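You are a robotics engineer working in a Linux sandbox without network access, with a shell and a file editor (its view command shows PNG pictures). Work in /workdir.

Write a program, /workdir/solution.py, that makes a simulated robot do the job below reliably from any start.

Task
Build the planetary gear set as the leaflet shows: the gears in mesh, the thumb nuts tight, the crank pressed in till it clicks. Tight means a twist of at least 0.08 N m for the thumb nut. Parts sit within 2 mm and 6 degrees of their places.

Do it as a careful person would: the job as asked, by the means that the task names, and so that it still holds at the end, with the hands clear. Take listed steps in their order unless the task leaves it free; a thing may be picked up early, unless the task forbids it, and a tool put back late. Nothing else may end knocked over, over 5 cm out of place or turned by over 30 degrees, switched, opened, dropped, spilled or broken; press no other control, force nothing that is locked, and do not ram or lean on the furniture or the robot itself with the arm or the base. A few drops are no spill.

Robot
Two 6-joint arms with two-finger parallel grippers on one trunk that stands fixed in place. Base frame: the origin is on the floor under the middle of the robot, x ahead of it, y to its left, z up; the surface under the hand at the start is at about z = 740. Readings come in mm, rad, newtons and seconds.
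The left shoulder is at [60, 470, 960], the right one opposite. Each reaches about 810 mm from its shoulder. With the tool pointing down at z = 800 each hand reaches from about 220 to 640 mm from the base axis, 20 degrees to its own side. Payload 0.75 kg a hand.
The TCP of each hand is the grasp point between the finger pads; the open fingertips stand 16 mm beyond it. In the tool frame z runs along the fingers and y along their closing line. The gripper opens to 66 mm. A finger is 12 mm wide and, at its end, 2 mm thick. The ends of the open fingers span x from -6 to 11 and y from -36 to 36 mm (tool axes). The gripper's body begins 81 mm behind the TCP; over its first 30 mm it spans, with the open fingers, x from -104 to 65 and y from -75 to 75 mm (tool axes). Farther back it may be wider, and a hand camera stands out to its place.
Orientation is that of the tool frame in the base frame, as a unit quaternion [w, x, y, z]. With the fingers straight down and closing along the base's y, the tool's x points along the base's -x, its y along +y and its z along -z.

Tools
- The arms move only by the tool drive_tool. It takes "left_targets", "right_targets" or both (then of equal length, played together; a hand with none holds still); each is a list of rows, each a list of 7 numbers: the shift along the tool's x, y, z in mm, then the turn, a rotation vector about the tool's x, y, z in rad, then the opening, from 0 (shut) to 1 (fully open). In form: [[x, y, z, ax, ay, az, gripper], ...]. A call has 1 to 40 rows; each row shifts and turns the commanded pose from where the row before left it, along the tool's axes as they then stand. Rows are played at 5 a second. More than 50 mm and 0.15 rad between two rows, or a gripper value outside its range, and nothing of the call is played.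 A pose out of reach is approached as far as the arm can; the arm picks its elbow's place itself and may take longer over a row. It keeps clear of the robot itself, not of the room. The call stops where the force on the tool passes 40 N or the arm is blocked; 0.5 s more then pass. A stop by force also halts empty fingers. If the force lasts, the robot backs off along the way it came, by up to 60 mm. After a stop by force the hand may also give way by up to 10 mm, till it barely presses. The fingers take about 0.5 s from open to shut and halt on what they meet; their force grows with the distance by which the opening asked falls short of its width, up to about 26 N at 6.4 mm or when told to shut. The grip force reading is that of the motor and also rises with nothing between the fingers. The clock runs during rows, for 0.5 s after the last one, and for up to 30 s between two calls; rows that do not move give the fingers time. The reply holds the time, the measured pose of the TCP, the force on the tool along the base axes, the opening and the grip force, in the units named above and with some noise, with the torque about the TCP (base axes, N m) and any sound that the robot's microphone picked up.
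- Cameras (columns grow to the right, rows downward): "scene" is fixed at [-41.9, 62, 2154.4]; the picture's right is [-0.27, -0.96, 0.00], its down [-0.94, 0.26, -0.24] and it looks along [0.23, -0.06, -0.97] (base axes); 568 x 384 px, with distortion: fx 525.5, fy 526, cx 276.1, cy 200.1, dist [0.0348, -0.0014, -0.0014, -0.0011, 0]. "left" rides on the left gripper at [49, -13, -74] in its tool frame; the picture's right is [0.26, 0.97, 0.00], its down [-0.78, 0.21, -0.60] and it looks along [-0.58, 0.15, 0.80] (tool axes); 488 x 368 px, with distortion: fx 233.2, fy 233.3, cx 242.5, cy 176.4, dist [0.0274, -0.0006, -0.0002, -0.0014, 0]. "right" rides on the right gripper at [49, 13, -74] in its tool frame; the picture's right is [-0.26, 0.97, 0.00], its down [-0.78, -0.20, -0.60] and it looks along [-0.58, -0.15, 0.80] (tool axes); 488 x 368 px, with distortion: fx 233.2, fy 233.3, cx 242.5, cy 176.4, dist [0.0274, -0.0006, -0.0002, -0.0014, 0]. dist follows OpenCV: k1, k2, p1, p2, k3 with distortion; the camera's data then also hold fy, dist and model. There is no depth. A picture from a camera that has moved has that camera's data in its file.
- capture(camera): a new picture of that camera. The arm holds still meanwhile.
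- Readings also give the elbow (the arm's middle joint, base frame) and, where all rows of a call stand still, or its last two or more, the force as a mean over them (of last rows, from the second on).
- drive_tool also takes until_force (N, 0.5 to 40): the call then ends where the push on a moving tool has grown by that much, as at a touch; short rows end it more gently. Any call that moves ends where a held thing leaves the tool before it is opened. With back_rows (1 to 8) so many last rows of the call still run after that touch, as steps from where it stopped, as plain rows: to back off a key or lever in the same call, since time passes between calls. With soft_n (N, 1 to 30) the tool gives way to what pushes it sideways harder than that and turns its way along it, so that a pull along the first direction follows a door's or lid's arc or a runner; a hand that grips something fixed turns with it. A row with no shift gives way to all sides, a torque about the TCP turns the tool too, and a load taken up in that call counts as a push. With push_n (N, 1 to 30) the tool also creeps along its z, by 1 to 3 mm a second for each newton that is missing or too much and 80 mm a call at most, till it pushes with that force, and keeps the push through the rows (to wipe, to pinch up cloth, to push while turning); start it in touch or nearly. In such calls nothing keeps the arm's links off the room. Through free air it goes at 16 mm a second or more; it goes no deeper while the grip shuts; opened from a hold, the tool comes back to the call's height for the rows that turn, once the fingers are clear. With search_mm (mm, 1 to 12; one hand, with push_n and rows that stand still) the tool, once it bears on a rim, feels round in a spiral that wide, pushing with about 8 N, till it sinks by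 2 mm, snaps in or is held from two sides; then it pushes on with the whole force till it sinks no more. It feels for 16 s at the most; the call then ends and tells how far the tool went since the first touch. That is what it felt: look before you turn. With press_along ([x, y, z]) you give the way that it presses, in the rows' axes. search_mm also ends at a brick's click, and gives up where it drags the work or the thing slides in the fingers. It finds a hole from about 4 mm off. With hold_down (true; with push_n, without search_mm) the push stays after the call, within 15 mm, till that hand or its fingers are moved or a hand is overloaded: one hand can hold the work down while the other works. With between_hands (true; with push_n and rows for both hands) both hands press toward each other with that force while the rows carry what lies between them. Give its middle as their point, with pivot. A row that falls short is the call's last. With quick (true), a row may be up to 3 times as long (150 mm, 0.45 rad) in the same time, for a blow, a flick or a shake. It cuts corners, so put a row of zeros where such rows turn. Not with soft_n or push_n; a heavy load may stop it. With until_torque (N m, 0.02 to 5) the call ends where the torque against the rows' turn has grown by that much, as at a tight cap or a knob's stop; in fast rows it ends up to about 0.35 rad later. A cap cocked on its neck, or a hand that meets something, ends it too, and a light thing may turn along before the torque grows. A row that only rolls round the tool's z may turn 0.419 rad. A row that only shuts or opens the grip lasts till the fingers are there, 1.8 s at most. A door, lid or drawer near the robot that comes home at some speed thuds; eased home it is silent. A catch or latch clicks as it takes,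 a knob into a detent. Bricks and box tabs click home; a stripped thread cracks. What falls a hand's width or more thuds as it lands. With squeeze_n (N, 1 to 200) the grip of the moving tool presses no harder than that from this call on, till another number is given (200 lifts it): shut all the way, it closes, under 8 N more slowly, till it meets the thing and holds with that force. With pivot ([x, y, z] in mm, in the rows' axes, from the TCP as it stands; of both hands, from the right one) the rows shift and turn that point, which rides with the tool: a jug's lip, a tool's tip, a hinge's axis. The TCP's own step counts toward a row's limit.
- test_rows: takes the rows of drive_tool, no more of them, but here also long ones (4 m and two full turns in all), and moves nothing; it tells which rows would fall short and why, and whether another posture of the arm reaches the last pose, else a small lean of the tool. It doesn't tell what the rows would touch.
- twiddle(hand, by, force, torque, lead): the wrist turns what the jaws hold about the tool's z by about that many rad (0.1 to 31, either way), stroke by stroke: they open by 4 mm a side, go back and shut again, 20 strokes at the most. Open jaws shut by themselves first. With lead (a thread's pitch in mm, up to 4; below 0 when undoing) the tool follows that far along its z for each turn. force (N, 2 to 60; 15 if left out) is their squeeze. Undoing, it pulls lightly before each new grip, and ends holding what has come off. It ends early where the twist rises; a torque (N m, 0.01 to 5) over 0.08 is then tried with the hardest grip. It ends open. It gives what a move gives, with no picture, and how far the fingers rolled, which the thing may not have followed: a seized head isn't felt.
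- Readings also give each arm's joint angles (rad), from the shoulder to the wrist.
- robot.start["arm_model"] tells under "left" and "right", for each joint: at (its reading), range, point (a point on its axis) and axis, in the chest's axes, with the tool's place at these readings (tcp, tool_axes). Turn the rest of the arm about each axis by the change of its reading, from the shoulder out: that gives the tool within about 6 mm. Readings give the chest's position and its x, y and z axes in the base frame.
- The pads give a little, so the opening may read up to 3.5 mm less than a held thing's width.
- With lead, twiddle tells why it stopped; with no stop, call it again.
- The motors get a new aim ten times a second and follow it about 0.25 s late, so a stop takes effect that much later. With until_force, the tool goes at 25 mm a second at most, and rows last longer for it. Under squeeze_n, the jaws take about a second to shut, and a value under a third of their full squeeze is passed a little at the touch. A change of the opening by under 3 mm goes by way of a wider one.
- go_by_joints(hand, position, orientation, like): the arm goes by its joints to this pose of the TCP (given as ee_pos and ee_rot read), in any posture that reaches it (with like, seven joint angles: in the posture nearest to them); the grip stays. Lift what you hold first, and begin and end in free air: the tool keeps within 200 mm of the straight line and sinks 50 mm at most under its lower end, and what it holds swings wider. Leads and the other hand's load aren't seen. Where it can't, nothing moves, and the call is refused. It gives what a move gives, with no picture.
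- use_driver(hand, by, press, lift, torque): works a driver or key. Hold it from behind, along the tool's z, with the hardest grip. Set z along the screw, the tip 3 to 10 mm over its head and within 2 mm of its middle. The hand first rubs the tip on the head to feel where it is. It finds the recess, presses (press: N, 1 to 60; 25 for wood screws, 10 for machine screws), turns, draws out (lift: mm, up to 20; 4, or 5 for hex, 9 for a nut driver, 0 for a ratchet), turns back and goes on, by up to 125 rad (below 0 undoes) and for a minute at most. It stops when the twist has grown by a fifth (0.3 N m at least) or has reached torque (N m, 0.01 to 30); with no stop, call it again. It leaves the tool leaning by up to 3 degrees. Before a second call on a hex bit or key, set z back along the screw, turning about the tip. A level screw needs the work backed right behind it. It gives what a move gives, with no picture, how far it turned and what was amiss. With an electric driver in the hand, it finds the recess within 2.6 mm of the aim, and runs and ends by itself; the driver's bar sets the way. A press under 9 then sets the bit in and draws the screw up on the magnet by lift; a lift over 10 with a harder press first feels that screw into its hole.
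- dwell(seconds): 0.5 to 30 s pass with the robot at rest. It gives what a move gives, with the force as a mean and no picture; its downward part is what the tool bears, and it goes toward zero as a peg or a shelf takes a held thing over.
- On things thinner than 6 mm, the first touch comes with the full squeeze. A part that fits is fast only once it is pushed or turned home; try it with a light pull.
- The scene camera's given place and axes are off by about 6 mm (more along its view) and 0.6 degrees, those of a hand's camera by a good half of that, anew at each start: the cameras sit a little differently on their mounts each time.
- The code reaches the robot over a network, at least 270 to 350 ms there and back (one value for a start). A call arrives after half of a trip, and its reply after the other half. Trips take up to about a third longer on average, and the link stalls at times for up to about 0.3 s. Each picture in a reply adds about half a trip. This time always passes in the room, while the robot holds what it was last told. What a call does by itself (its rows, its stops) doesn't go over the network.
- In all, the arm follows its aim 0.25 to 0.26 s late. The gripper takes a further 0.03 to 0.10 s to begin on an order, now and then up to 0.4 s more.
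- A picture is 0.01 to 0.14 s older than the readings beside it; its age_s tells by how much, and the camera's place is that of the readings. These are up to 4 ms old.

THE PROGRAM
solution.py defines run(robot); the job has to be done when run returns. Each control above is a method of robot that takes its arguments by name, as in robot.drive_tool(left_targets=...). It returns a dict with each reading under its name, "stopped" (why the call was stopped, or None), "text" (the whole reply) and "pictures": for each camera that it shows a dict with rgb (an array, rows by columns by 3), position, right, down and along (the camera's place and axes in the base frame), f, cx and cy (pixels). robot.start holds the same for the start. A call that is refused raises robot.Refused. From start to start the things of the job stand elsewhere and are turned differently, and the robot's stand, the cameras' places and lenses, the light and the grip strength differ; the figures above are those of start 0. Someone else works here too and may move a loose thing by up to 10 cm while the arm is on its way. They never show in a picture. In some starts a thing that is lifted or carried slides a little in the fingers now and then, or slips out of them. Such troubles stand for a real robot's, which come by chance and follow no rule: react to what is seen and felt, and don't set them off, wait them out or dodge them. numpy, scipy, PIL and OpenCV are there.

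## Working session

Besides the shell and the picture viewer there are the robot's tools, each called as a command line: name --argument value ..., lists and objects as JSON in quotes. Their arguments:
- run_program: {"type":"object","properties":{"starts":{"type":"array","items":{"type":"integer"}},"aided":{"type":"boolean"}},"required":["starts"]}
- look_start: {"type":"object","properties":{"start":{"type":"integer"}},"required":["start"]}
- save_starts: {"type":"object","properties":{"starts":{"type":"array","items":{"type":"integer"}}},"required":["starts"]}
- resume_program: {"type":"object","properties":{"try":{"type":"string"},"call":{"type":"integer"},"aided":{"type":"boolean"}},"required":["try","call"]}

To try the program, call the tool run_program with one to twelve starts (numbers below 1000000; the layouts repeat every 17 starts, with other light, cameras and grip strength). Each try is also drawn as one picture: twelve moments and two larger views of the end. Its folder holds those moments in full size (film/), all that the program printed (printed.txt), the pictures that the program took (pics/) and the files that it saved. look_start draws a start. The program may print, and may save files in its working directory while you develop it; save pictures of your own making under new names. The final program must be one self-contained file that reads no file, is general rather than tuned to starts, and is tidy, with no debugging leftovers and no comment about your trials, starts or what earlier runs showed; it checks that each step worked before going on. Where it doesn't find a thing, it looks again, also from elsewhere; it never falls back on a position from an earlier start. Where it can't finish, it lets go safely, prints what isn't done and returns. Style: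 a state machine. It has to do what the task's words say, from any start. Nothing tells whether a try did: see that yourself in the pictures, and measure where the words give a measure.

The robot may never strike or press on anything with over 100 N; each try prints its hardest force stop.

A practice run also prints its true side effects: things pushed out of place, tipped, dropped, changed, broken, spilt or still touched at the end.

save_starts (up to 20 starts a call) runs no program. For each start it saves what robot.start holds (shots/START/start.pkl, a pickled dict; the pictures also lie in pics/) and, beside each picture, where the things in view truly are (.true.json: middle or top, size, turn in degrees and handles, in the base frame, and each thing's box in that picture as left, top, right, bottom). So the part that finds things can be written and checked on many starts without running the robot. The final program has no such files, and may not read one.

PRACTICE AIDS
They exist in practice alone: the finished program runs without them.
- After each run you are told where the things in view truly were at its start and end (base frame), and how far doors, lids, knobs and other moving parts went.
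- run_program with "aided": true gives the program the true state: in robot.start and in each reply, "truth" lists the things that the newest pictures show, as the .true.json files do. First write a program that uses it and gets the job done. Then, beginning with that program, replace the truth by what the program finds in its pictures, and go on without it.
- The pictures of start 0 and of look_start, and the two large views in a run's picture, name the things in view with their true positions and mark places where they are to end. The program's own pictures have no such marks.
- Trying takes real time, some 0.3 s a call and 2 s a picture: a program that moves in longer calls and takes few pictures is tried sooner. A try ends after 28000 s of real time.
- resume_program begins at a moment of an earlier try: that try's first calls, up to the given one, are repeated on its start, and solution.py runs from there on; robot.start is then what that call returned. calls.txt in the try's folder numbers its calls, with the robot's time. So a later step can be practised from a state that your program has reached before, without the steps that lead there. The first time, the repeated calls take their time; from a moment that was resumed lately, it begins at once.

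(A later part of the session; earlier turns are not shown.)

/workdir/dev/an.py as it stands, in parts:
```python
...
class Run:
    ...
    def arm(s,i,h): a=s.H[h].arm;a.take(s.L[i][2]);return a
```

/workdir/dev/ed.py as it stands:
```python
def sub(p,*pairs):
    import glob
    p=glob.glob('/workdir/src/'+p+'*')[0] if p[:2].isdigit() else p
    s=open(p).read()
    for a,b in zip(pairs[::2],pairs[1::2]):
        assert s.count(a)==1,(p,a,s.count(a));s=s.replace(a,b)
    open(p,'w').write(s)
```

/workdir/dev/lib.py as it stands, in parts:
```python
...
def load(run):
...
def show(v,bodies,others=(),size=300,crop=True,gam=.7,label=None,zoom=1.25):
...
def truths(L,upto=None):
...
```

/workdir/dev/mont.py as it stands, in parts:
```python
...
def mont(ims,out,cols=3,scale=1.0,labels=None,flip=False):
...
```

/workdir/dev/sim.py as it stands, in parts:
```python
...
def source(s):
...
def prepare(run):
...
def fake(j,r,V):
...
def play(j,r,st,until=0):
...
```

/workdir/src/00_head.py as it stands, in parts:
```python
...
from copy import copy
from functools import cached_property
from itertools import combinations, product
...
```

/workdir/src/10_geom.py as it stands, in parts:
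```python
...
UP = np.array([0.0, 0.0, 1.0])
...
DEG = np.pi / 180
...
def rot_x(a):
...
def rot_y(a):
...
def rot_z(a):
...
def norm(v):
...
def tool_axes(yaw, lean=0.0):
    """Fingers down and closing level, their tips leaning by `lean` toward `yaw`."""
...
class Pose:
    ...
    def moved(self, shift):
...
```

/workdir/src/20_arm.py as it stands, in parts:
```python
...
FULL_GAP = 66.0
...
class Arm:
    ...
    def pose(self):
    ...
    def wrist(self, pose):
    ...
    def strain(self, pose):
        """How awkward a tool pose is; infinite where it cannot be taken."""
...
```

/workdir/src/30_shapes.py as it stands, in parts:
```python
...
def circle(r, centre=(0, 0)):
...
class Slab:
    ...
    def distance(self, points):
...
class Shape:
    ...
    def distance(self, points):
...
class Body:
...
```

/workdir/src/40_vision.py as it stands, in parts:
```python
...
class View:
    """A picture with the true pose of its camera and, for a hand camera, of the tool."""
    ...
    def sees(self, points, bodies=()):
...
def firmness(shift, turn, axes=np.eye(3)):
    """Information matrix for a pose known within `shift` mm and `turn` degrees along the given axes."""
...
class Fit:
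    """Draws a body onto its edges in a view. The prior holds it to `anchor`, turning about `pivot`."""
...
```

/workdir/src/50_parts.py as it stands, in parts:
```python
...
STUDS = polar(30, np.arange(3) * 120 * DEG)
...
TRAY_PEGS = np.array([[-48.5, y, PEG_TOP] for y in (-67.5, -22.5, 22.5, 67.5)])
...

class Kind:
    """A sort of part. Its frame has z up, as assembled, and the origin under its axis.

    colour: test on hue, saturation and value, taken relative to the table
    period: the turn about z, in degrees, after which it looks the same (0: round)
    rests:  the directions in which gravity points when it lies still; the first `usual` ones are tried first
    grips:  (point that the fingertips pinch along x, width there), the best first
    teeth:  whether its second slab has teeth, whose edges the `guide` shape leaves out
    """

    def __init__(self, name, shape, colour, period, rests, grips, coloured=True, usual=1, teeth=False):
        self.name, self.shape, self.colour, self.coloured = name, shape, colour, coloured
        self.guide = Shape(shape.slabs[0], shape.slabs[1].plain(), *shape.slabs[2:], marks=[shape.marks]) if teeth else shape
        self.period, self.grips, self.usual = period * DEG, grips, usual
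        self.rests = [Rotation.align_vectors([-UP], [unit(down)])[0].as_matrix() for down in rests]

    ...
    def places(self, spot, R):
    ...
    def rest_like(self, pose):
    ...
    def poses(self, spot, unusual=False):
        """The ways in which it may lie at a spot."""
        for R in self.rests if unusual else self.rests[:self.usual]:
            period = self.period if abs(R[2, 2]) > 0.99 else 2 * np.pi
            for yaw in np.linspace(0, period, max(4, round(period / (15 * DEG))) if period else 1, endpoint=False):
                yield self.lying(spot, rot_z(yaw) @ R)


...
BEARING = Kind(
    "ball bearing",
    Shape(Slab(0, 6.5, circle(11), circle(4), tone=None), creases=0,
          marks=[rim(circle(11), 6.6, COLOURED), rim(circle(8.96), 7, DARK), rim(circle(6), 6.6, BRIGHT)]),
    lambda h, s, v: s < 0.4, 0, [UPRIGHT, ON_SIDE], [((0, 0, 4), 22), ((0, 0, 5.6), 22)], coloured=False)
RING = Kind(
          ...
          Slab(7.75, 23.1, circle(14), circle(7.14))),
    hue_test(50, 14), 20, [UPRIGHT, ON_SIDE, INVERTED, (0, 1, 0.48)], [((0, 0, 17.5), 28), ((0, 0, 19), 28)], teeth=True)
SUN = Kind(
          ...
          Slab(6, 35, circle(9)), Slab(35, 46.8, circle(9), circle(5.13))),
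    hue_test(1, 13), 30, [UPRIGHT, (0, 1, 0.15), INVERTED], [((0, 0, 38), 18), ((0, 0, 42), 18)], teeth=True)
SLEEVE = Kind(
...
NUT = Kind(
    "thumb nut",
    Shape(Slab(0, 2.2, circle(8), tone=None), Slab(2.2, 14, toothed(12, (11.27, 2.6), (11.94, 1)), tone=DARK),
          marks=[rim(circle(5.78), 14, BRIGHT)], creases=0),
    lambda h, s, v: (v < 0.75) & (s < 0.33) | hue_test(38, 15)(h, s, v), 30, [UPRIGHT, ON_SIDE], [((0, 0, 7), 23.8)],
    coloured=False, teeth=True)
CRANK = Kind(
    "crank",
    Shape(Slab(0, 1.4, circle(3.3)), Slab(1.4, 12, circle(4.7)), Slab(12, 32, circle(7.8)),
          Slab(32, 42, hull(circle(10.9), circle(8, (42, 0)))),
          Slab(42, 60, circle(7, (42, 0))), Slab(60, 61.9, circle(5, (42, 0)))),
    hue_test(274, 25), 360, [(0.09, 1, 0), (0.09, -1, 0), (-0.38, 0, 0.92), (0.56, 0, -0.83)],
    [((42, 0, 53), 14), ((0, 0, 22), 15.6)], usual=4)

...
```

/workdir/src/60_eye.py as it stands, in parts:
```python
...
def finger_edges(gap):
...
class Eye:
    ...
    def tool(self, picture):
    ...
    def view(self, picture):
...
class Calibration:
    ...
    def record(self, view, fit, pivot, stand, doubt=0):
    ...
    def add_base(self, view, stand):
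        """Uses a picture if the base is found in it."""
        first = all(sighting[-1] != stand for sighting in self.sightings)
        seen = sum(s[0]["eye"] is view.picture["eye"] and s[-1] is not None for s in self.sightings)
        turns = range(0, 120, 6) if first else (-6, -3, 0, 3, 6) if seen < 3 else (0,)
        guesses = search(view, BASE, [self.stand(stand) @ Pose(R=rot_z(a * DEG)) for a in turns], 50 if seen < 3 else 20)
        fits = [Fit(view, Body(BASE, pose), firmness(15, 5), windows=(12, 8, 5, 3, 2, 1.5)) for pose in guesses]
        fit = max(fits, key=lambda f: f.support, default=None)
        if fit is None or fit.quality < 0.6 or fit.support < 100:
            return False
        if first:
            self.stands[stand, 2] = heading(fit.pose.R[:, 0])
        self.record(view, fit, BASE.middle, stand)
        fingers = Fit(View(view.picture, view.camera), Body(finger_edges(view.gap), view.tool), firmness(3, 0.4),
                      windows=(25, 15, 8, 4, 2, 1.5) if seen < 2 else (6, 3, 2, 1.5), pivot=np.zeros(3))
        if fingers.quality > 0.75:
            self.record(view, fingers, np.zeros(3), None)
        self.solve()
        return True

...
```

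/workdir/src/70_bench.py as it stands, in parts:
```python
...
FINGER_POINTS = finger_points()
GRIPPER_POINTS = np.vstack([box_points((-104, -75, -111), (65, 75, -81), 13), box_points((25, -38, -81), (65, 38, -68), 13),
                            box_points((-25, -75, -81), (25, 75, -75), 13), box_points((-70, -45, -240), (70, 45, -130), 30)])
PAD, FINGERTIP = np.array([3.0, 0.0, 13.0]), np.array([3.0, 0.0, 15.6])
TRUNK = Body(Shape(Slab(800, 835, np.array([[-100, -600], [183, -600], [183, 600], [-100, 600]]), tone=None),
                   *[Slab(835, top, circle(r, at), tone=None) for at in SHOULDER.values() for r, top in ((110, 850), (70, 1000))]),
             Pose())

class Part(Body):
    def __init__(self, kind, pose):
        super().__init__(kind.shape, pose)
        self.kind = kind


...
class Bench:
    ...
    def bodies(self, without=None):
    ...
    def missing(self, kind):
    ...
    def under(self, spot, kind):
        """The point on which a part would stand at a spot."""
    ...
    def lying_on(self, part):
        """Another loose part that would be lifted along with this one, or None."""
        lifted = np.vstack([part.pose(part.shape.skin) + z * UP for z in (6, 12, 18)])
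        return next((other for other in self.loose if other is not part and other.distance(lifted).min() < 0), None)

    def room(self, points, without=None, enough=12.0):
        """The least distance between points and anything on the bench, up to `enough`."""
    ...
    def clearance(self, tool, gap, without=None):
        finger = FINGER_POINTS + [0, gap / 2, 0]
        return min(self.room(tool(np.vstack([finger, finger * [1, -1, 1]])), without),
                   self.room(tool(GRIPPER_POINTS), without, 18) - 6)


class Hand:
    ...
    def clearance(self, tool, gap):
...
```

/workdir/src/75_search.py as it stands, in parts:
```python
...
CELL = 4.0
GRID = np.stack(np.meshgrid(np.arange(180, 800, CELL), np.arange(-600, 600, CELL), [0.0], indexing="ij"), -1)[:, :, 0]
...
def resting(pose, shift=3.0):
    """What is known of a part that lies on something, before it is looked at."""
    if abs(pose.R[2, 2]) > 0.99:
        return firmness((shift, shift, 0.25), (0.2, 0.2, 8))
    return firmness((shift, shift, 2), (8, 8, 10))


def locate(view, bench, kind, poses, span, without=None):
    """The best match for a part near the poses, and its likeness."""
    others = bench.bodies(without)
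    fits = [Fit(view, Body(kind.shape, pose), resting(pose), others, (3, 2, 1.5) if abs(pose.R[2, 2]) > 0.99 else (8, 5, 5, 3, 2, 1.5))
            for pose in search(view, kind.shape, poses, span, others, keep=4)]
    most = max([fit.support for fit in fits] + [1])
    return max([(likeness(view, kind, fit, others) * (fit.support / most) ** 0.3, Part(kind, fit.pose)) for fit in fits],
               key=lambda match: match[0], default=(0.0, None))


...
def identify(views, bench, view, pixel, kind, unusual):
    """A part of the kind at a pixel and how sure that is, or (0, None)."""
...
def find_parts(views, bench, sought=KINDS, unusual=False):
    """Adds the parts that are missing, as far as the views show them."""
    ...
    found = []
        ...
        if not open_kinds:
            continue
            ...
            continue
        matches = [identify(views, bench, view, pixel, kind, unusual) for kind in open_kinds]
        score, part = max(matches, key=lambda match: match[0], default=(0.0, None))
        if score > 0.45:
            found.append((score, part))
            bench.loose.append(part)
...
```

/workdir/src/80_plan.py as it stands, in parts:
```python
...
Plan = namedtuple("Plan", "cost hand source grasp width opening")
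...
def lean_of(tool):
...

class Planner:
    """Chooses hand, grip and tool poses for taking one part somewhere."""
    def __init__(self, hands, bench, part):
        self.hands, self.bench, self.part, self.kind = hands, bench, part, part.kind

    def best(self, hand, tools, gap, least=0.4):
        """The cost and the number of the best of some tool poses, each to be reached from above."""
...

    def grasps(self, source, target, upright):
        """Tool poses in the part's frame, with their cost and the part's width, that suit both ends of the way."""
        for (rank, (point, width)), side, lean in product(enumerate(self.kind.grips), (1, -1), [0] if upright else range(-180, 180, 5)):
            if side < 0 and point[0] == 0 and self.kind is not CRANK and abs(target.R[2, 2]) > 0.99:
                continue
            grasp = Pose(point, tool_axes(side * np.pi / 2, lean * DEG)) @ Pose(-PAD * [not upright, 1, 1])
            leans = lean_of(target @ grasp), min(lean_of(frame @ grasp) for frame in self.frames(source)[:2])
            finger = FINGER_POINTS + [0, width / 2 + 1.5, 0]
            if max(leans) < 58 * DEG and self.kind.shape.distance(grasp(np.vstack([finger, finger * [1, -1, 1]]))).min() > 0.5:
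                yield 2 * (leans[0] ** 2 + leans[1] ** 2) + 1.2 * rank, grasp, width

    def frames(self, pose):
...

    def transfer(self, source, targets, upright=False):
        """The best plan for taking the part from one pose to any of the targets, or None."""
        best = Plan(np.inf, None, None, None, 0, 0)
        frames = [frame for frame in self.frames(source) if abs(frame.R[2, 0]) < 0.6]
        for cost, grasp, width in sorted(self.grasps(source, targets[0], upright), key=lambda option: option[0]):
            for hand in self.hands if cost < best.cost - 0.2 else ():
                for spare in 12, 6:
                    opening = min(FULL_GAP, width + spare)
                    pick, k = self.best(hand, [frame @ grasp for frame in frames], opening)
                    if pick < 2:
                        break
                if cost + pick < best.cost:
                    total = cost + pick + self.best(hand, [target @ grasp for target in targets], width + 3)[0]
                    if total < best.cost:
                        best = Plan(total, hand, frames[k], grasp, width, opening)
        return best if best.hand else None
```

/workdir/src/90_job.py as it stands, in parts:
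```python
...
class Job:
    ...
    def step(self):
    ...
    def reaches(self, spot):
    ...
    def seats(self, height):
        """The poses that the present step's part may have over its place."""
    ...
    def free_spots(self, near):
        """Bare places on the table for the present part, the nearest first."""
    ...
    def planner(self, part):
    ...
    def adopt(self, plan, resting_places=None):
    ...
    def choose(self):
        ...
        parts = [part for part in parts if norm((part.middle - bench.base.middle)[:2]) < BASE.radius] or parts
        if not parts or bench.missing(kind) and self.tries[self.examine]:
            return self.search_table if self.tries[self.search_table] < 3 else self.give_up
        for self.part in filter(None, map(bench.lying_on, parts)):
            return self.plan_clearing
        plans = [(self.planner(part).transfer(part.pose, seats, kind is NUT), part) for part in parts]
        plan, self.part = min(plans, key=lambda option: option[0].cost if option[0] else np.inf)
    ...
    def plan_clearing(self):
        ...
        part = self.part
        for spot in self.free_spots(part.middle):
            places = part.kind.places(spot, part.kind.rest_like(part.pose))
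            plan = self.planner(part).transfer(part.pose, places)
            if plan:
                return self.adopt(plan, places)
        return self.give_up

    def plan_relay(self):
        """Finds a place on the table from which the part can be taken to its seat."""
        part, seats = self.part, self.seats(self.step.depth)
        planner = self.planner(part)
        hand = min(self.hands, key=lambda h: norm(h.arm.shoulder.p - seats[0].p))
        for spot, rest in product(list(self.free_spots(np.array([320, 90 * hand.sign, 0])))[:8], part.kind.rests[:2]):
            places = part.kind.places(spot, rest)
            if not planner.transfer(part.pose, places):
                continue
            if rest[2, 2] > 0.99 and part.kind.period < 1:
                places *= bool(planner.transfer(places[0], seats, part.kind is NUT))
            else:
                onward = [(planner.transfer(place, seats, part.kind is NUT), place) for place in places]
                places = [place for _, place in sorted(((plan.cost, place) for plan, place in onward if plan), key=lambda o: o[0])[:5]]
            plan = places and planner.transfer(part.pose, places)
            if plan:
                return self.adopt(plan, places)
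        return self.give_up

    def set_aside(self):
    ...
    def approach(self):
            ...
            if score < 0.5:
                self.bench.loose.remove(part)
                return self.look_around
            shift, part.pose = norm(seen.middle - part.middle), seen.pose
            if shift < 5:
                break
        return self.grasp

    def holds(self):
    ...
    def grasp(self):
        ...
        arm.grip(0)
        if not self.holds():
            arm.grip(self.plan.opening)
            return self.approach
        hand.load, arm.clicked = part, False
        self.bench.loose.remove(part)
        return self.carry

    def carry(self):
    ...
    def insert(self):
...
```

```bash
cd /workdir && export OMP_NUM_THREADS=1; cat dev/mont.py dev/plot.py; cat > /tmp/c.py <<'E'
import sys; sys.path.insert(0,'dev')
from sim import *
ims=[]
for s in (1,4,8,12):
    j,r,V=prepare(source(s));b=j.bench
    c=[p for p in b.loose if p.kind is CRANK][0]
    vs=sorted((v for v in V if v.sees(c.pose(c.shape.skin)).mean()>.95),key=lambda v:norm(v.camera.p-c.middle))
    for v in vs[:1]: ims.append(show(v,[c]+[x for x in b.bodies(c) if x is not b.leaflet and x is not TRUNK],size=400,zoom=3,label=str(s)))
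cv2.imwrite('v/a.png',np.vstack([np.hstack(ims[:2]),np.hstack(ims[2:])]))
E
python /tmp/c.py
```

```text
import sys,cv2,numpy as np,glob
def mont(ims,out,cols=3,scale=1.0,labels=None,flip=False):
    o=[]
    for i,im in enumerate(ims):
        if flip: im=im[::-1,::-1]
        im=cv2.resize(np.ascontiguousarray(im),None,fx=scale,fy=scale,interpolation=cv2.INTER_CUBIC if scale>1 else cv2.INTER_AREA)
        if labels: cv2.putText(im,str(labels[i]),(3,14),0,0.45,(0,255,255),1)
        o.append(im)
    H=max(i.shape[0] for i in o);W=max(i.shape[1] for i in o)
    o=[cv2.copyMakeBorder(i,0,H-i.shape[0],0,W-i.shape[1],0) for i in o]
    while len(o)%cols:o.append(np.zeros_like(o[0]))
    cv2.imwrite(out,np.vstack([np.hstack(o[i:i+cols]) for i in range(0,len(o),cols)]))
if __name__=='__main__':
    out,cols,scale,flip=sys.argv[1],int(sys.argv[2]),float(sys.argv[3]),int(sys.argv[4])
    fs=sys.argv[5:]
    mont([cv2.imread(f) for f in fs],out,cols,scale,[f.split('/')[-1][:-4] for f in fs],flip)
import cv2,numpy as np
COL=[(0,0,220),(0,150,0),(220,0,0),(0,160,200),(200,0,200),(160,160,0),(0,0,0)]
def plot(Y,title='',W=500,H=260,X=None,dots=False):
    Y=np.array(Y,float);Y=Y[:,None] if Y.ndim==1 else Y;im=np.full((H,W,3),255,'u1');X=np.arange(len(Y)) if X is None else np.array(X,float)
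    lo,hi=np.nanmin(Y),np.nanmax(Y)+1e-9;fy=lambda y:int(H-15-(y-lo)/(hi-lo)*(H-35));fx=lambda x:int(40+(x-X.min())/(np.ptp(X)+1e-9)*(W-50))
    st=10**np.floor(np.log10((hi-lo)/2));st*=5 if (hi-lo)/st>14 else 2 if (hi-lo)/st>8 else 1
    for g in np.arange(np.ceil(lo/st)*st,hi,st): cv2.line(im,(40,fy(g)),(W,fy(g)),(220,220,220));cv2.putText(im,'%g'%round(g,6),(0,fy(g)+3),0,.35,(0,0,0))
    for k in range(Y.shape[1]):
        p=np.array([(fx(x),fy(y)) for x,y in zip(X,Y[:,k]) if y==y])
        if not dots: cv2.polylines(im,[p],False,COL[k%7],1,cv2.LINE_AA)
        for u in p: cv2.circle(im,tuple(u),1+dots,COL[k%7],-1)
    cv2.putText(im,title+'  x %g..%g'%(X.min(),X.max()),(45,12),0,.4,(0,0,0));return im
```

View /workdir/v/a.png

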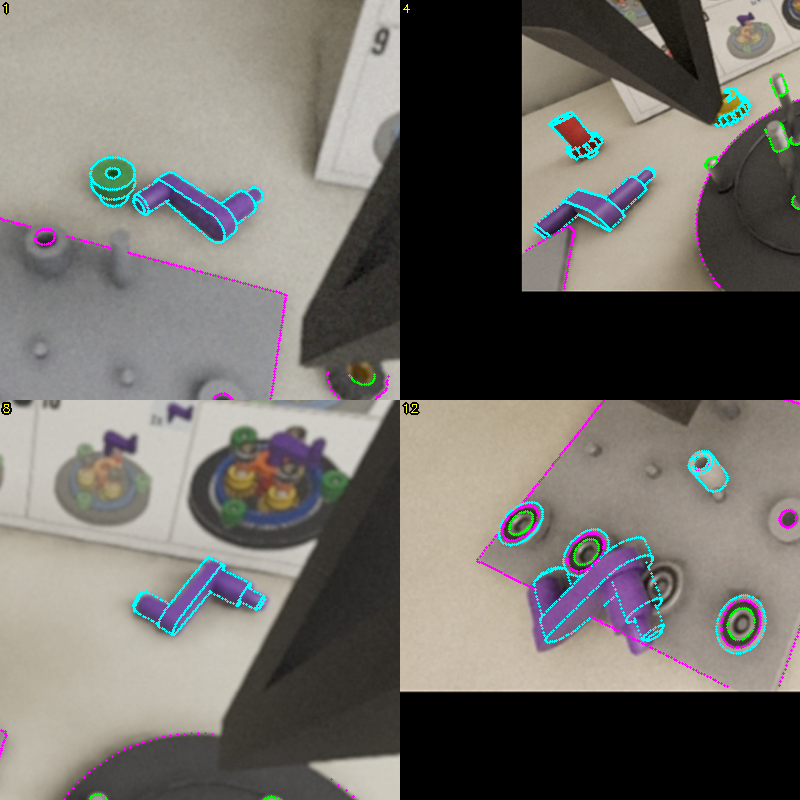

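```bash
cd /workdir && export OMP_NUM_THREADS=1; cat > /tmp/c.py <<'E'
import sys; sys.path.insert(0,'dev')
from sim import *
J=[(s,*prepare(source(s))) for s in (1,4,8)]
for s,j,r,V in J:
    fake(j,r,V);play(j,r,j.make_room,1);b=j.bench
    c=[p for p in b.loose if p.kind is CRANK][0];P=j.planner(c)
    print(s,'base',b.base.pose.p.round(),np.round(j.reaches(b.base.pose.p)),'crank',np.round(j.reaches(c.middle)))
    for tgt,nm in ((j.seats(49)[0],'seat'),(c.pose,'same')):
      for cost,g,w in P.grasps(c.pose,tgt,False):
        t=c.pose@g
        if round(lean_of(t)/DEG)%10>3 and round(lean_of(t)/DEG)%10<8: continue
        print(' ',nm,w,'lean %.0f'%(lean_of(t)/DEG),'z',t.R[:2,2].round(1),'x',t.R[:,0].round(1),'strain',[round(h.arm.strain(t),1) for h in j.hands],'span',min(round(norm(h.arm.wrist(t))) for h in j.hands),'room %.1f %.1f'%(b.clearance(t,w+6,c),b.clearance(t.moved(70*UP),w+6,c))) if min(h.arm.strain(t) for h in j.hands)<99 else None
E
python /tmp/c.py
```

```text
1 base [392. -42. 740.] [541. 609.] crank [599. 918.]
  same 14 lean 30 z [ 0.4 -0.3] x [ 0.7 -0.4  0.5] strain [np.float64(1.5), inf] span 486 room -1.4 12.0
  same 14 lean 20 z [ 0.2 -0.3] x [ 0.8 -0.5  0.3] strain [np.float64(1.1), inf] span 517 room 0.8 12.0
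  same 14 lean 11 z [ 0.1 -0.2] x [ 0.8 -0.5  0.2] strain [np.float64(1.1), inf] span 551 room 4.5 12.0
  same 14 lean 11 z [ 0.1 -0.2] x [-0.8  0.5 -0.2] strain [np.float64(0.0), inf] span 556 room 4.5 12.0
  same 14 lean 20 z [ 0.2 -0.3] x [-0.8  0.5 -0.3] strain [np.float64(0.1), inf] span 522 room 3.8 12.0
  same 14 lean 30 z [ 0.4 -0.3] x [-0.7  0.4 -0.5] strain [np.float64(0.7), inf] span 491 room -0.9 12.0
  same 15.6 lean 11 z [ 0.1 -0.2] x [-0.8  0.5 -0.2] strain [np.float64(0.3), inf] span 575 room 3.9 12.0
4 base [397.  39. 740.] [548. 611.] crank [616. 786.]
  seat 14 lean 50 z [ 0.3 -0.7] x [ 0.4 -0.5  0.8] strain [np.float64(1.6), inf] span 484 room -23.2 12.0
  seat 14 lean 40 z [ 0.3 -0.6] x [ 0.4 -0.6  0.6] strain [np.float64(1.2), inf] span 502 room -10.4 12.0
  seat 14 lean 40 z [ 0.3 -0.6] x [-0.4  0.6 -0.6] strain [np.float64(1.1), inf] span 505 room -7.6 12.0
  seat 14 lean 50 z [ 0.3 -0.7] x [-0.4  0.5 -0.8] strain [np.float64(1.9), inf] span 487 room -10.4 12.0
  same 14 lean 50 z [ 0.3 -0.7] x [ 0.4 -0.5  0.8] strain [np.float64(1.6), inf] span 484 room -23.2 12.0
  same 14 lean 40 z [ 0.3 -0.6] x [ 0.4 -0.6  0.6] strain [np.float64(1.2), inf] span 502 room -10.4 12.0
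  same 14 lean 30 z [ 0.2 -0.5] x [ 0.5 -0.7  0.5] strain [np.float64(0.9), inf] span 525 room -1.1 12.0
  same 14 lean 21 z [ 0.1 -0.3] x [ 0.5 -0.8  0.3] strain [np.float64(0.9), inf] span 552 room -0.6 12.0
  same 14 lean 11 z [ 0.  -0.2] x [ 0.5 -0.9  0.2] strain [np.float64(1.5), inf] span 582 room 0.1 12.0
  same 14 lean 11 z [ 0.  -0.2] x [-0.5  0.9 -0.2] strain [np.float64(0.9), inf] span 587 room 0.1 12.0
  same 14 lean 21 z [ 0.1 -0.3] x [-0.5  0.8 -0.3] strain [np.float64(0.1), inf] span 556 room -0.6 12.0
  same 14 lean 30 z [ 0.2 -0.5] x [-0.5  0.7 -0.5] strain [np.float64(0.3), inf] span 529 room -6.3 12.0
  same 14 lean 40 z [ 0.3 -0.6] x [-0.4  0.6 -0.6] strain [np.float64(1.1), inf] span 505 room -7.6 12.0
  same 14 lean 50 z [ 0.3 -0.7] x [-0.4  0.5 -0.8] strain [np.float64(1.9), inf] span 487 room -10.4 12.0
8 base [387.  36. 740.] [547. 602.] crank [701. 740.]
```

```bash
cd /workdir && export OMP_NUM_THREADS=1; cat > /tmp/c.py <<'E'
import sys; sys.path.insert(0,'dev')
from sim import *
def bmap(j,pts=()):
    im=np.zeros(GRID.shape[:2]+(3,),'u1');im[j.tabletop>0]=(200,200,200);im=cv2.resize(im,None,fx=2,fy=2,interpolation=0)
    for b in j.bench.bodies():
        for p in b.pose(b.shape.skin): cv2.circle(im,tuple(((p[:2]-GRID[0,0,:2])/CELL*2).astype(int)[::-1]),0,(200,0,200) if getattr(b,'kind',0) is CRANK else (0,90,200))
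    for p in pts: cv2.circle(im,tuple(((p[:2]-GRID[0,0,:2])/CELL*2).astype(int)[::-1]),3,(0,160,0),-1)
    return im[::-1,::-1]
J=[(s,*prepare(source(s))) for s in (1,4,8)];ims=[]
for s,j,r,V in J:
    fake(j,r,V);play(j,r,j.make_room,1);b=j.bench
    j.part=c=[p for p in b.loose if p.kind is CRANK][0];P=j.planner(c);seats=j.seats(49)
    hand = min(j.hands, key=lambda h: norm(h.arm.shoulder.p - seats[0].p))
    spots=list(j.free_spots(np.array([320, 90 * hand.sign, 0])));ims.append(bmap(j,spots))
    for spot in spots:
        pl=CRANK.places(spot,CRANK.rest_like(c.pose))
        print(s,spot[:2],''.join('.ab#'[bool(P.transfer(c.pose,[p]))+2*bool(P.transfer(p,seats))] for p in pl))
cv2.imwrite('v/a.png',np.vstack(ims))
E
time python /tmp/c.py
```

```text
Still running in the background as job /tmp/bash_jobs.1000/ad40a7ce0132 (pid 5565).
```

View /workdir/v/a.png

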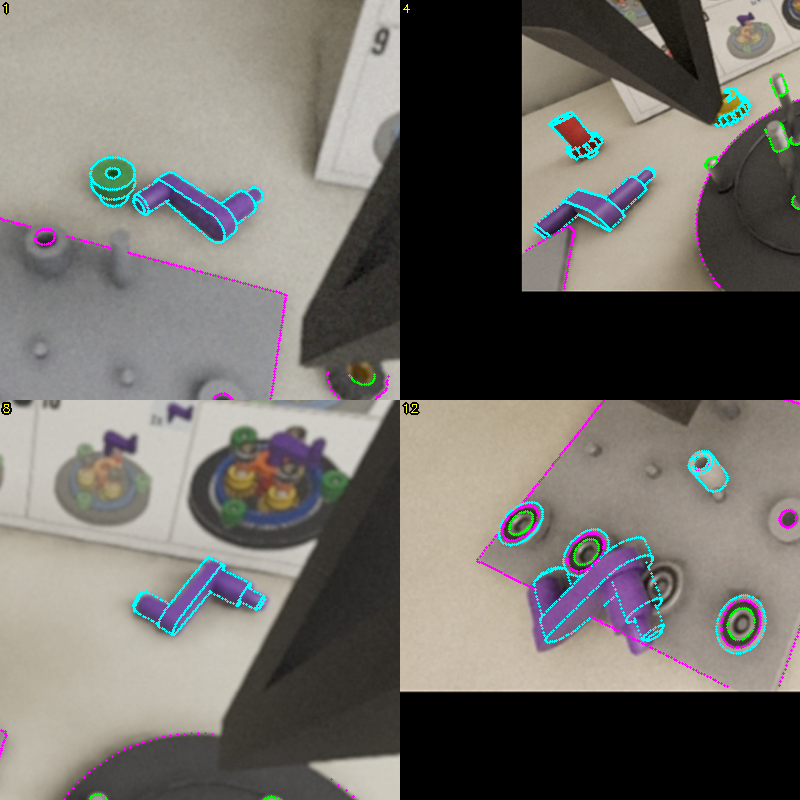

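```bash
cd /workdir && kill -- -$(cat /tmp/bash_jobs.1000/ad40a7ce0132/pid); export OMP_NUM_THREADS=1; python - <<'E'
s=open('/tmp/c.py').read()
s=s.replace("for spot in spots:","for spot in spots[:8]:").replace("''.join('.ab#'[bool(P.transfer(c.pose,[p]))+2*bool(P.transfer(p,seats))] for p in pl))","len(spots),bool(P.transfer(c.pose,pl)),''.join('.b'[bool(P.transfer(p,seats))] for p in pl[::2]),round(time.time()%1000),flush=True)").replace("(1,4,8)","(1,4)")
open('/tmp/c.py','w').write(s)
E
time timeout 400 python /tmp/c.py
```

```text
1 [ 308. -188.] 55 True .......bbb.. 818
1 [ 352. -204.] 55 False ..bb...bbbb. 818
1 [ 400. -212.] 55 False ...b...bbbbb 819
1 [ 320. -236.] 55 False bb.....bbbb. 820
1 [ 364. -248.] 55 False b.bb...bbbbb 820
1 [ 448. -200.] 55 False ...b..bbbb.. 821
1 [ 412. -256.] 55 False b.bb..bbbbbb 822
1 [ 308. -280.] 55 False bb.....bbbbb 822
4 [308. 180.] 71 False b.....b...bb 846
4 [340. 212.] 71 False b........bbb 847
4 [308. 244.] 71 False b.....b..bbb 848
4 [368. 176.] 71 False b...bb...bbb 849
4 [340. 276.] 71 False b.....b..bbb 849
4 [ 308. -104.] 71 False .......bbb.. 850
4 [ 352. -124.] 71 False ..bb...bbbb. 851
4 [308. 308.] 71 False b.....bbbbbb 852
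real	0m56.523s
user	0m56.305s
sys	0m0.082s
```

View /workdir/v/a.png

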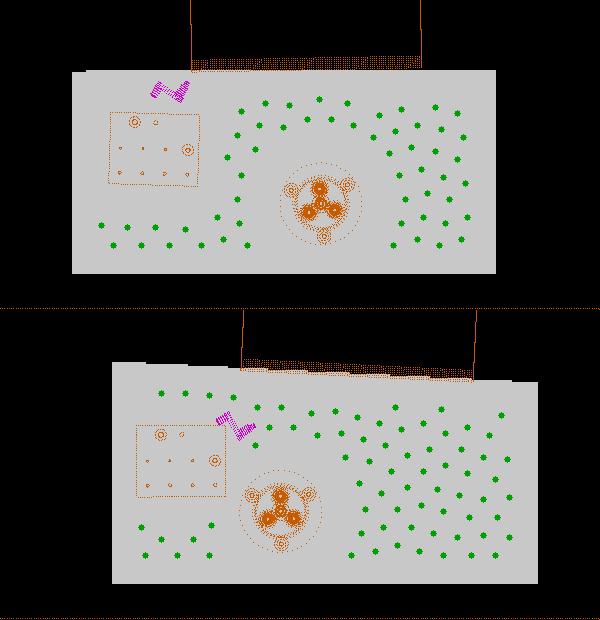

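```bash
cd /workdir && export OMP_NUM_THREADS=1; cat > /tmp/c2.py <<'E'
import sys; sys.path.insert(0,'dev')
from sim import *
ims=[]
for s in (12,):
    j,r,V=prepare(source(s));b=j.bench;L,_=load(source(s))
    print([t for t in truths(L) if 'crank' in t['name']])
    c=[p for p in b.loose if p.kind is CRANK][0]
    vs=sorted((v for v in V if v.sees(c.pose(c.shape.skin)).mean()>.8),key=lambda v:norm(v.camera.p-c.middle))
    for v in vs[:8]:
        sc,p=locate(v,b,CRANK,list(CRANK.poses(b.under(c.middle,CRANK))),35,c)
        print(round(norm(v.camera.p-c.middle)),round(sc,2),p.middle,p.pose.R[:,0],p.pose.R[:,2])
        ims.append(show(v,[p],size=240,zoom=1.5,label='%.2f'%sc))
mont(ims,'v/a.png',4)
E
python /tmp/c2.py
```

```text
[]
267 0.4 [401.77 222.7  756.87] [-0.77  0.63 -0.11] [ 0.64  0.77 -0.02]
312 0.82 [402.5  224.33 756.88] [-0.66  0.66 -0.37] [0.68 0.73 0.08]
374 0.54 [407.69 226.01 756.44] [-0.9   0.42 -0.11] [ 0.44  0.9  -0.09]
```

View /workdir/v/a.png

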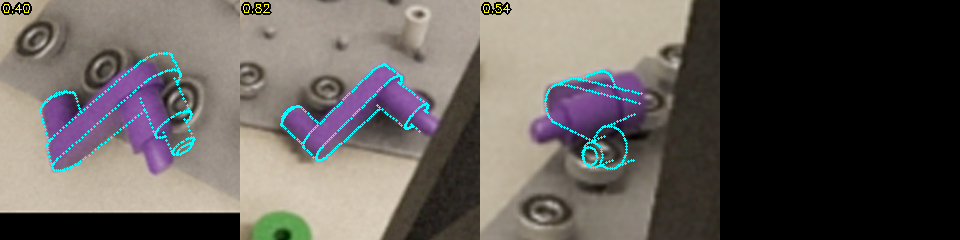

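```bash
cd /workdir && cp -r src /tmp/src_bak2 && cat > /tmp/e.py <<'E'
import sys; sys.path.insert(0,'dev')
from ed import sub
sub('50','''class Kind:
    """A sort of part.''','''Grip = namedtuple("Grip", "point width cost axes", defaults=[0, np.eye(3)])
PROPPED = [rot_x(a * DEG) @ rot_z(b * DEG) for a in range(40, 141, 25) for b in range(0, 360, 30)]


class Kind:
    """A sort of part.''',
'''    grips:  (point that the fingertips pinch along x, width there), the best first''',
'''    grips:  each a point that the fingertips pinch, the width there, a cost and axes whose x is the closing line''',
'''        self.period, self.grips, self.usual = period * DEG, grips, usual''',
'''        self.period, self.grips, self.usual = period * DEG, [Grip(*grip) for grip in grips], usual''',
'''        for R in self.rests if unusual else self.rests[:self.usual]:''',
'''        for R in self.rests + PROPPED * (self is CRANK) if unusual else self.rests[:self.usual]:''',
'((0, 0, 5.6), 22)]','((0, 0, 5.6), 22, 1.2)]','((0, 0, 19), 28)]','((0, 0, 19), 28, 1.2)]','((0, 0, 42), 18)]','((0, 0, 42), 18, 1.2)]',
'''    [((42, 0, 53), 14), ((0, 0, 22), 15.6)], usual=4)''',
'''    [((21, 0, 37), 10, 0.5, rot_y(np.pi / 2)),
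     *[(point, width, cost + bool(a), rot_z(a * DEG)) for point, width, cost in [((42, 0, 53), 14, 0), ((0, 0, 22), 15.6, 1.2)]
       for a in (0, -25, 25, 90)]], usual=4)''')
sub('75','''        matches = [identify(views, bench, view, pixel, kind, unusual) for kind in open_kinds]
''','''        matches = [identify(views, bench, view, pixel, kind, unusual) for kind in open_kinds]
        if not unusual and kinds[0].coloured and 0 < matches[0][0] < 0.7:
            matches.append(identify(views, bench, view, pixel, kinds[0], True))
''',
'''    return firmness((shift, shift, 2), (8, 8, 10))''','''    return firmness((shift, shift, 2.5), (8, 8, 10))''',
'''span, others, keep=4)]''','''span, others, keep=4 + len(poses) // 200)]''')
sub('80','''        self.hands, self.bench, self.part, self.kind = hands, bench, part, part.kind
''','''        self.hands, self.bench, self.part, self.kind = hands, bench, part, part.kind
        self.pick = lru_cache(None)(self.pick)
''',
'''    def grasps(self, source, target, upright):
        """Tool poses in the part's frame, with their cost and the part's width, that suit both ends of the way."""
        for (rank, (point, width)), side, lean in product(enumerate(self.kind.grips), (1, -1), [0] if upright else range(-180, 180, 5)):
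            if side < 0 and point[0] == 0 and self.kind is not CRANK and abs(target.R[2, 2]) > 0.99:
                continue
            grasp = Pose(point, tool_axes(side * np.pi / 2, lean * DEG)) @ Pose(-PAD * [not upright, 1, 1])
            leans = lean_of(target @ grasp), min(lean_of(frame @ grasp) for frame in self.frames(source)[:2])
            finger = FINGER_POINTS + [0, width / 2 + 1.5, 0]
            if max(leans) < 58 * DEG and self.kind.shape.distance(grasp(np.vstack([finger, finger * [1, -1, 1]]))).min() > 0.5:
                yield 2 * (leans[0] ** 2 + leans[1] ** 2) + 1.2 * rank, grasp, width
''','''    def grasps(self, source, target, upright):
        """The grasps that suit both ends of the way."""
        frames = self.frames(source)[:2]
        for grip, side, grasp in grasps_of(self.kind, upright):
            if side < 0 and grip.point[0] == 0 and self.kind is not CRANK and abs(target.R[2, 2]) > 0.99:
                continue
            ends = target @ grasp, min((frame @ grasp for frame in frames), key=lean_of)
            if all(lean_of(tool) < 58 * DEG and abs(tool.R[2, 1]) < 0.5 for tool in ends):
                yield grip.cost + sum(2 * lean_of(tool) ** 2 + 8 * tool.R[2, 1] ** 2 for tool in ends), grasp, grip.width
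''',
'''    def transfer(self, source, targets, upright=False):
        """The best plan for taking the part from one pose to any of the targets, or None."""
        best = Plan(np.inf, None, None, None, 0, 0)
        frames = [frame for frame in self.frames(source) if abs(frame.R[2, 0]) < 0.6]
        for cost, grasp, width in sorted(self.grasps(source, targets[0], upright), key=lambda option: option[0]):
            for hand in self.hands if cost < best.cost - 0.2 else ():
                for spare in 12, 6:
                    opening = min(FULL_GAP, width + spare)
                    pick, k = self.best(hand, [frame @ grasp for frame in frames], opening)
                    if pick < 2:
                        break
                if cost + pick < best.cost:
                    total = cost + pick + self.best(hand, [target @ grasp for target in targets], width + 3)[0]
                    if total < best.cost:
                        best = Plan(total, hand, frames[k], grasp, width, opening)
''','''    def pick(self, hand, source, grasp, width):
        """The cost of picking the part up with a grasp, and the frame and the opening for it."""
        frames = self.frames(source)
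        for spare in 12, 6:
            opening = min(FULL_GAP, width + spare)
            cost, k = self.best(hand, [frame @ grasp for frame in frames], opening)
            if cost < 2:
                break
        return cost, frames[k or 0], opening

    def transfer(self, source, targets, upright=False):
        """The best plan for taking the part from one pose to any of the targets, or None."""
        best = Plan(np.inf, None, None, None, 0, 0)
        for cost, grasp, width in sorted(self.grasps(source, targets[0], upright), key=lambda option: option[0]):
            for hand in self.hands if cost < best.cost - 0.2 else ():
                pick, frame, opening = self.pick(hand, source, grasp, width)
                if cost + pick < best.cost:
                    total = cost + pick + self.best(hand, [target @ grasp for target in targets], width + 3)[0]
                    if total < best.cost:
                        best = Plan(total, hand, frame, grasp, width, opening)
''',
'''class Planner:''','''@lru_cache(None)
def grasps_of(kind, upright):
    """For each grip and side of the hand, the tool poses in the part's frame in which only the pads touch it."""
    found = []
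    for grip, side, lean in product(kind.grips, (1, -1), [0] if upright else range(-180, 180, 5)):
        grasp = Pose(grip.point, grip.axes @ tool_axes(side * np.pi / 2, lean * DEG)) @ Pose(-PAD * [not upright, 1, 1])
        if kind.shape.distance(grasp(fingers(grip.width + 3))).min() > 0.5:
            found.append((grip, side, grasp))
    return found


class Planner:''')
sub('70','''        finger = FINGER_POINTS + [0, gap / 2, 0]
        return min(self.room(tool(np.vstack([finger, finger * [1, -1, 1]])), without),
                   self.room(tool(GRIPPER_POINTS), without, 18) - 6)''',
'''        return min(self.room(tool(fingers(gap)), without), self.room(tool(GRIPPER_POINTS), without, 18) - 6)''',
'''class Part(Body):''','''def fingers(gap):
    one = FINGER_POINTS + [0, gap / 2, 0]
    return np.vstack([one, one * [1, -1, 1]])


class Part(Body):''')
sub('60','''        fingers = Fit(View(view.picture, view.camera), Body(finger_edges(view.gap), view.tool), firmness(3, 0.4),
                      windows''','''        tips = Fit(View(view.picture, view.camera), Body(finger_edges(view.gap), view.tool), firmness(3, 0.4),
                   windows''','''        if fingers.quality > 0.75:
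            self.record(view, fingers,''','''        if tips.quality > 0.75:
            self.record(view, tips,''')
sub('00','from functools import cached_property','from functools import cached_property, lru_cache')
sub('90','''        part, seats = self.part, self.seats(self.step.depth)
        planner = self.planner(part)
        hand = min(self.hands, key=lambda h: norm(h.arm.shoulder.p - seats[0].p))
        for spot, rest in product(list(self.free_spots(np.array([320, 90 * hand.sign, 0])))[:8], part.kind.rests[:2]):
            places = part.kind.places(spot, rest)
            if not planner.transfer(part.pose, places):
                continue
            if rest[2, 2] > 0.99 and part.kind.period < 1:
                places *= bool(planner.transfer(places[0], seats, part.kind is NUT))
            else:
                onward = [(planner.transfer(place, seats, part.kind is NUT), place) for place in places]
                places = [place for _, place in sorted(((plan.cost, place) for plan, place in onward if plan), key=lambda o: o[0])[:5]]
            plan = places and planner.transfer(part.pose, places)
            if plan:
                return self.adopt(plan, places)
        return self.give_up
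''','''        kind, seats = self.step.kind, self.seats(self.step.depth)
        hand = min(self.hands, key=lambda h: norm(h.arm.shoulder.p - seats[0].p))
        for self.part in [part for part in self.bench.loose if part.kind is kind]:
            planner, source, stopovers = self.planner(self.part), self.part.pose, []
            for spot, rest in product(self.free_spots(np.array([320, 90 * hand.sign, 0])), kind.rests[:2]):
                places = kind.places(spot, rest)
                plan = len(stopovers) < 12 and planner.transfer(source, places)
                if not plan:
                    continue
                stopovers.append((plan, places))
                if rest[2, 2] > 0.99 and kind.period < 1:
                    places = places * bool(planner.transfer(places[0], seats, kind is NUT))
                else:
                    onward = {place: planner.transfer(place, seats, kind is NUT) for place in places}
                    places = sorted(filter(onward.get, places), key=lambda place: onward[place].cost)[:6]
                plan = places and planner.transfer(source, places)
                if plan:
                    return self.adopt(plan, places)
            if stopovers and self.tries[self.plan_relay] < 4:
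                return self.adopt(*stopovers[0])
        return self.clear_neighbour

    def clear_neighbour(self):
        """Makes room round a part that the fingers cannot get at, or looks at it anew."""
        bench, skin = self.bench, self.part.pose(self.part.shape.skin)
        for self.part in [part for part in bench.loose if part is not self.part and part.distance(skin).min() < 25]:
            return self.plan_clearing
        bench.loose.remove(self.part)
        return self.look_around
''',
'''        if not parts or bench.missing(kind) and self.tries[self.examine]:
            return self.search_table if self.tries[self.search_table] < 3 else self.give_up
        for self.part in filter(None, map(bench.lying_on, parts)):
            return self.plan_clearing
''','''        pegs = [Part(kind, bench.tray.pose @ Pose(peg)) for peg in TRAY_PEGS if bench.tray and kind is BEARING]
        for self.part in filter(None, map(bench.lying_on, parts + pegs)):
            return self.plan_clearing
        if not parts or bench.missing(kind) and self.tries[self.examine]:
            return self.search_table if self.tries[self.search_table] < 3 else self.give_up
''',
'''            if plan:
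                return self.adopt(plan, places)
        return self.give_up

    def plan_relay''','''            if plan:
                return self.adopt(plan, places)
        return self.clear_neighbour

    def plan_relay''',
'''        for spot in self.free_spots(part.middle):
            places = part.kind.places(spot, part.kind.rest_like(part.pose))
            plan = self.planner(part).transfer(part.pose, places)
''','''        planner = self.planner(part)
        for rest, spot in product([part.kind.rest_like(part.pose), *part.kind.rests[:2]], self.free_spots(part.middle)):
            places = part.kind.places(spot, rest)
            plan = planner.transfer(part.pose, places)
''',
'''        if not self.holds():
            arm.grip(self.plan.opening)
            return self.approach
        hand.load, arm.clicked = part, False
        self.bench.loose.remove(part)
        return self.carry
''','''        self.bench.loose.remove(part)
        if not self.holds():
            arm.grip(self.plan.opening)
            return self.look_around
        hand.load, arm.clicked = part, False
        return self.carry
''')
sub('70','''if other is not part and other.distance(lifted).min() < 0), None)''','''if other.kind is not part.kind and other.distance(lifted).min() < 0), None)''',
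'''"""Another loose part that would be lifted along with this one, or None."""''','''"""A loose part of another kind that would be lifted along with this one, or None."""''')
E
python /tmp/e.py; export OMP_NUM_THREADS=1; rm /tmp/stock*; (time python dev/sim.py 12 1 4 8 16 2 > /tmp/o1 2>&1) 2>&1 | grep real & python dev/sim.py 0 3 5 6 7 9 10 13 > /tmp/o2 2>&1; wait; cat /tmp/o1 /tmp/o2; python /tmp/c2.py
```

```text
real	4m21.482s
Not fitted: 1 x ball bearing
Not fitted: 1 x ring gear
Not fitted: 3 x guide roller
Not fitted: 3 x planet gear
Not fitted: 1 x sun gear
Not fitted: 3 x spacer sleeve
Not fitted: 1 x spider plate
Not fitted: 3 x thumb nut
Not fitted: 1 x crank
12 {'bea': 1} finish 3 t 297 cpu 7 [('search_table', 2), ('choose', 2)] slide[-28.   2.] cr:l3> be:l5 be:l10 be:l15 SEARCH_TABLE SEARCH_TABLE SEARCH_TABLE GIVE_UP
1  finish 20 t 997 cpu 27 [('choose', 10), ('carry', 8)] slide[-87. -68.] be:l15 be:l5 be:l15 be:l20(5) ri:r5 ro:l5 ro:l10 ro:l30(5) pl:r0 pl:r0 pl:r45(5) su:l15 sl:l15 sl:l5 sl:l25 sp:r5 nu:r0 nu:l20> nu:r0 nu:l20> nu:r0 cr:l7> cr:l35(5)
4  finish 20 t 999 cpu 23 [('carry', 7), ('choose', 7)] sl:r0> nu:l0> slide[-70.  47.] be:l0 be:l0 be:l0 be:l10 ri:r15 ro:l0 ro:l5 ro:r5 pl:r15 pl:r15 pl:l40(4) su:l35(9) sl:l5 sl:l5 sl:l10 sp:r15 nu:l0 nu:l0 nu:l20> nu:l0 cr:l20> cr:r35(4)
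8  finish 20 t 961 cpu 22 [('choose', 7), ('carry', 7)] slide[-41.  17.] be:l0 be:l0 be:l0 be:l10 ri:r5 ro:l5 ro:l5 ro:r5 pl:l20 pl:r15 pl:r5 su:l0 sl:l0 sl:l0 sl:r5 sp:r15 nu:l0 nu:l25> nu:l0 nu:r0 cr:l34(5)> cr:l40(5)
16  finish 20 t 1078 cpu 25 [('carry', 7), ('choose', 7)] cr:l5> ro:r5> pl:l5> nu:l0> slide[-212.   -4.] be:l0 be:l0 be:l0 be:l10 ri:r15 ro:l5 ro:r5 ro:l10 pl:l5 pl:r15 pl:r5 su:l0 sl:l0 sl:l0 sl:l25 sp:r15 nu:l0 nu:r25> nu:l0 nu:l20> nu:l0 cr:l54(8)> cr:l35(4)
2  finish 20 t 1027 cpu 22 [('carry', 7), ('choose', 7)] pl:r5> ro:r0> nu:r0> slide[-137.  -56.] be:l0 be:l0 be:l0 be:l10 ri:r25 ro:l0 ro:l5 ro:r10 pl:l0 pl:r15 pl:r5 su:l10 sl:l0 sl:l25 sl:l35(5) sp:r15 nu:l0 nu:l25> nu:l0 nu:l10> nu:l0 cr:l7> cr:l35(4)
0  finish 20 t 925 cpu 24 [('choose', 9), ('carry', 9)] slide[-72. -14.] be:l0 be:l0 be:l0 be:l10 ri:r5 ro:l0 ro:l15 ro:l15 pl:r15 pl:r5 pl:r15 su:l5 sl:l0 sl:l0 sl:l10 sp:r15 nu:l0 nu:l0 nu:l5> nu:l0 cr:l40(12)
3  finish 20 t 936 cpu 23 [('carry', 8), ('choose', 8)] be:l0 be:l0 be:l0 be:l10 ri:r5 ro:l0 ro:l15 ro:l15 pl:r15 pl:r0 pl:r15 su:l0 sl:l0 sl:l0 sl:r20 sp:r10 nu:l10> nu:l0 nu:r0 nu:l20> nu:l0 cr:l15> cr:l35(4)
5  finish 20 t 918 cpu 19 [('carry', 7), ('choose', 6)] slide[-47. -48.] be:l0 be:l0 be:l0 be:l10 ri:r5 ro:l0 ro:l10 ro:l15 pl:l0 pl:r15 pl:r5 su:l25 sl:l0 sl:l5 sl:l5 sp:r15 nu:l0 nu:l0 nu:l20> nu:l0 cr:l30
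6  finish 20 t 977 cpu 19 [('choose', 7), ('carry', 6)] slide[-21.  39.] be:l0 be:l0 be:l0 be:l10 ri:r15 ro:l10 ro:l5 ro:r35 pl:l5 pl:r15 pl:r5 su:l0 sl:l0 sl:l5 sl:l0 sp:r15 nu:l0 nu:r15> nu:l0 nu:r15> nu:l0 cr:l36(4)
7  finish 20 t 964 cpu 26 [('carry', 7), ('choose', 7)] slide[-48. -44.] be:l0 be:l0 be:l5 be:l10 ri:r15 ro:l0 ro:l5 ro:l20 pl:l15 pl:r5 pl:r15 su:l5 sl:l0 sl:l0 sl:l5 sp:r15 nu:l0 nu:l10> nu:l0 nu:l20> nu:l0 cr:l9> cr:l45(4)
9  finish 20 t 964 cpu 23 [('choose', 9), ('carry', 8)] slide[-43.  37.] be:l5 be:l15 be:l15 be:l20(5) ri:r5 ro:r0 ro:r5 ro:l5 pl:r0 pl:r0 pl:r0 su:l15 sl:l5 sl:l15 sl:l35(5) sp:r15 nu:l0 nu:l20> nu:r0 nu:l20> nu:r0 cr:l35(4)
Not fitted: 1 x thumb nut
Not fitted: 1 x crank
10  finish 18 t 1008 cpu 40 [('plan_relay', 16), ('choose', 9)] sl:l0> slide[-97.  14.] be:l0 be:l0 be:l5 be:l10 ri:r5 ro:l0 ro:l5 ro:l10 pl:l15 pl:r5 pl:r15 su:l5 sl:l0 sl:l10 sl:l10 sp:r10 nu:r20> nu:l0 nu:l20> nu:l0 nu:l5> nu:l0> nu:l0> SEARCH_TABLE SEARCH_TABLE SEARCH_TABLE GIVE_UP
Not fitted: 1 x spacer sleeve
Not fitted: 1 x spider plate
Not fitted: 3 x thumb nut
Not fitted: 1 x crank
13 {'sle': 1} finish 14 t 571 cpu 18 [('choose', 9), ('carry', 5)] slide[-113.  -15.] be:l10 be:l10 be:l25 be:l20(5) ri:r5 ro:l0 ro:l25 ro:l30(4) pl:r5 pl:r0 pl:r5 su:r5 sl:l15 sl:l25 SEARCH_TABLE SEARCH_TABLE SEARCH_TABLE GIVE_UP
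[]
267 0.4 [401.74 222.49 757.26] [-0.77  0.63 -0.11] [ 0.64  0.77 -0.02]
312 0.83 [402.99 224.24 756.37] [-0.66  0.65 -0.37] [0.68 0.73 0.07]
374 0.52 [407.57 225.88 756.13] [-0.9   0.43 -0.1 ] [ 0.44  0.89 -0.08]
```

```bash
cd /workdir && export OMP_NUM_THREADS=1; cat > /tmp/c2.py <<'E'
import sys; sys.path.insert(0,'dev')
from sim import *
ims=[]
for s in (12,):
    j,r,V=prepare(source(s));b=j.bench;L,_=load(source(s))
    c=[p for p in b.loose if p.kind is CRANK][0]
    vs=sorted((v for v in V if v.sees(c.pose(c.shape.skin)).mean()>.6),key=lambda v:norm(v.camera.p-c.middle))
    for v in vs[:4]: ims.append(show(v,[c],size=240,zoom=1.5))
    for v in vs[:4]:
        t=time.time();sc,p=locate(v,b,CRANK,list(CRANK.poses(b.under(c.middle,CRANK),True)),35,c)
        print(round(norm(v.camera.p-c.middle)),round(sc,2),p.middle,p.pose.R[:,0],p.pose.R[:,2],time.time()-t)
        ims.append(show(v,[p],size=240,zoom=1.5,label='%.2f'%sc))
mont(ims,'v/a.png',4)
j,r,V=prepare(source(10));fake(j,r,V);play(j,r,j.make_room,19);b=j.bench
print(j.reaches(b.base.pose.p),[np.round(j.reaches(p)) for p in b.base.pose(STUDS)])
E
python /tmp/c2.py
```

```text
267 0.77 [397.76 223.25 761.66] [-0.63  0.66 -0.41] [0.69 0.72 0.08] 8.853997945785522
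312 0.83 [398.01 224.94 761.7 ] [-0.66  0.66 -0.36] [0.68 0.73 0.07] 8.783615589141846
338 0.83 [395.4  222.78 763.73] [-0.65  0.65 -0.39] [0.68 0.73 0.08] 8.684230089187622
374 0.62 [415.59 226.22 764.32] [-0.95 -0.3  -0.02] [-0.26  0.86 -0.44] 8.302409172058105
[np.float64(547.0957270653728), np.float64(608.4608583771355)] [array([533., 638.]), array([532., 590.]), array([577., 599.])]
```

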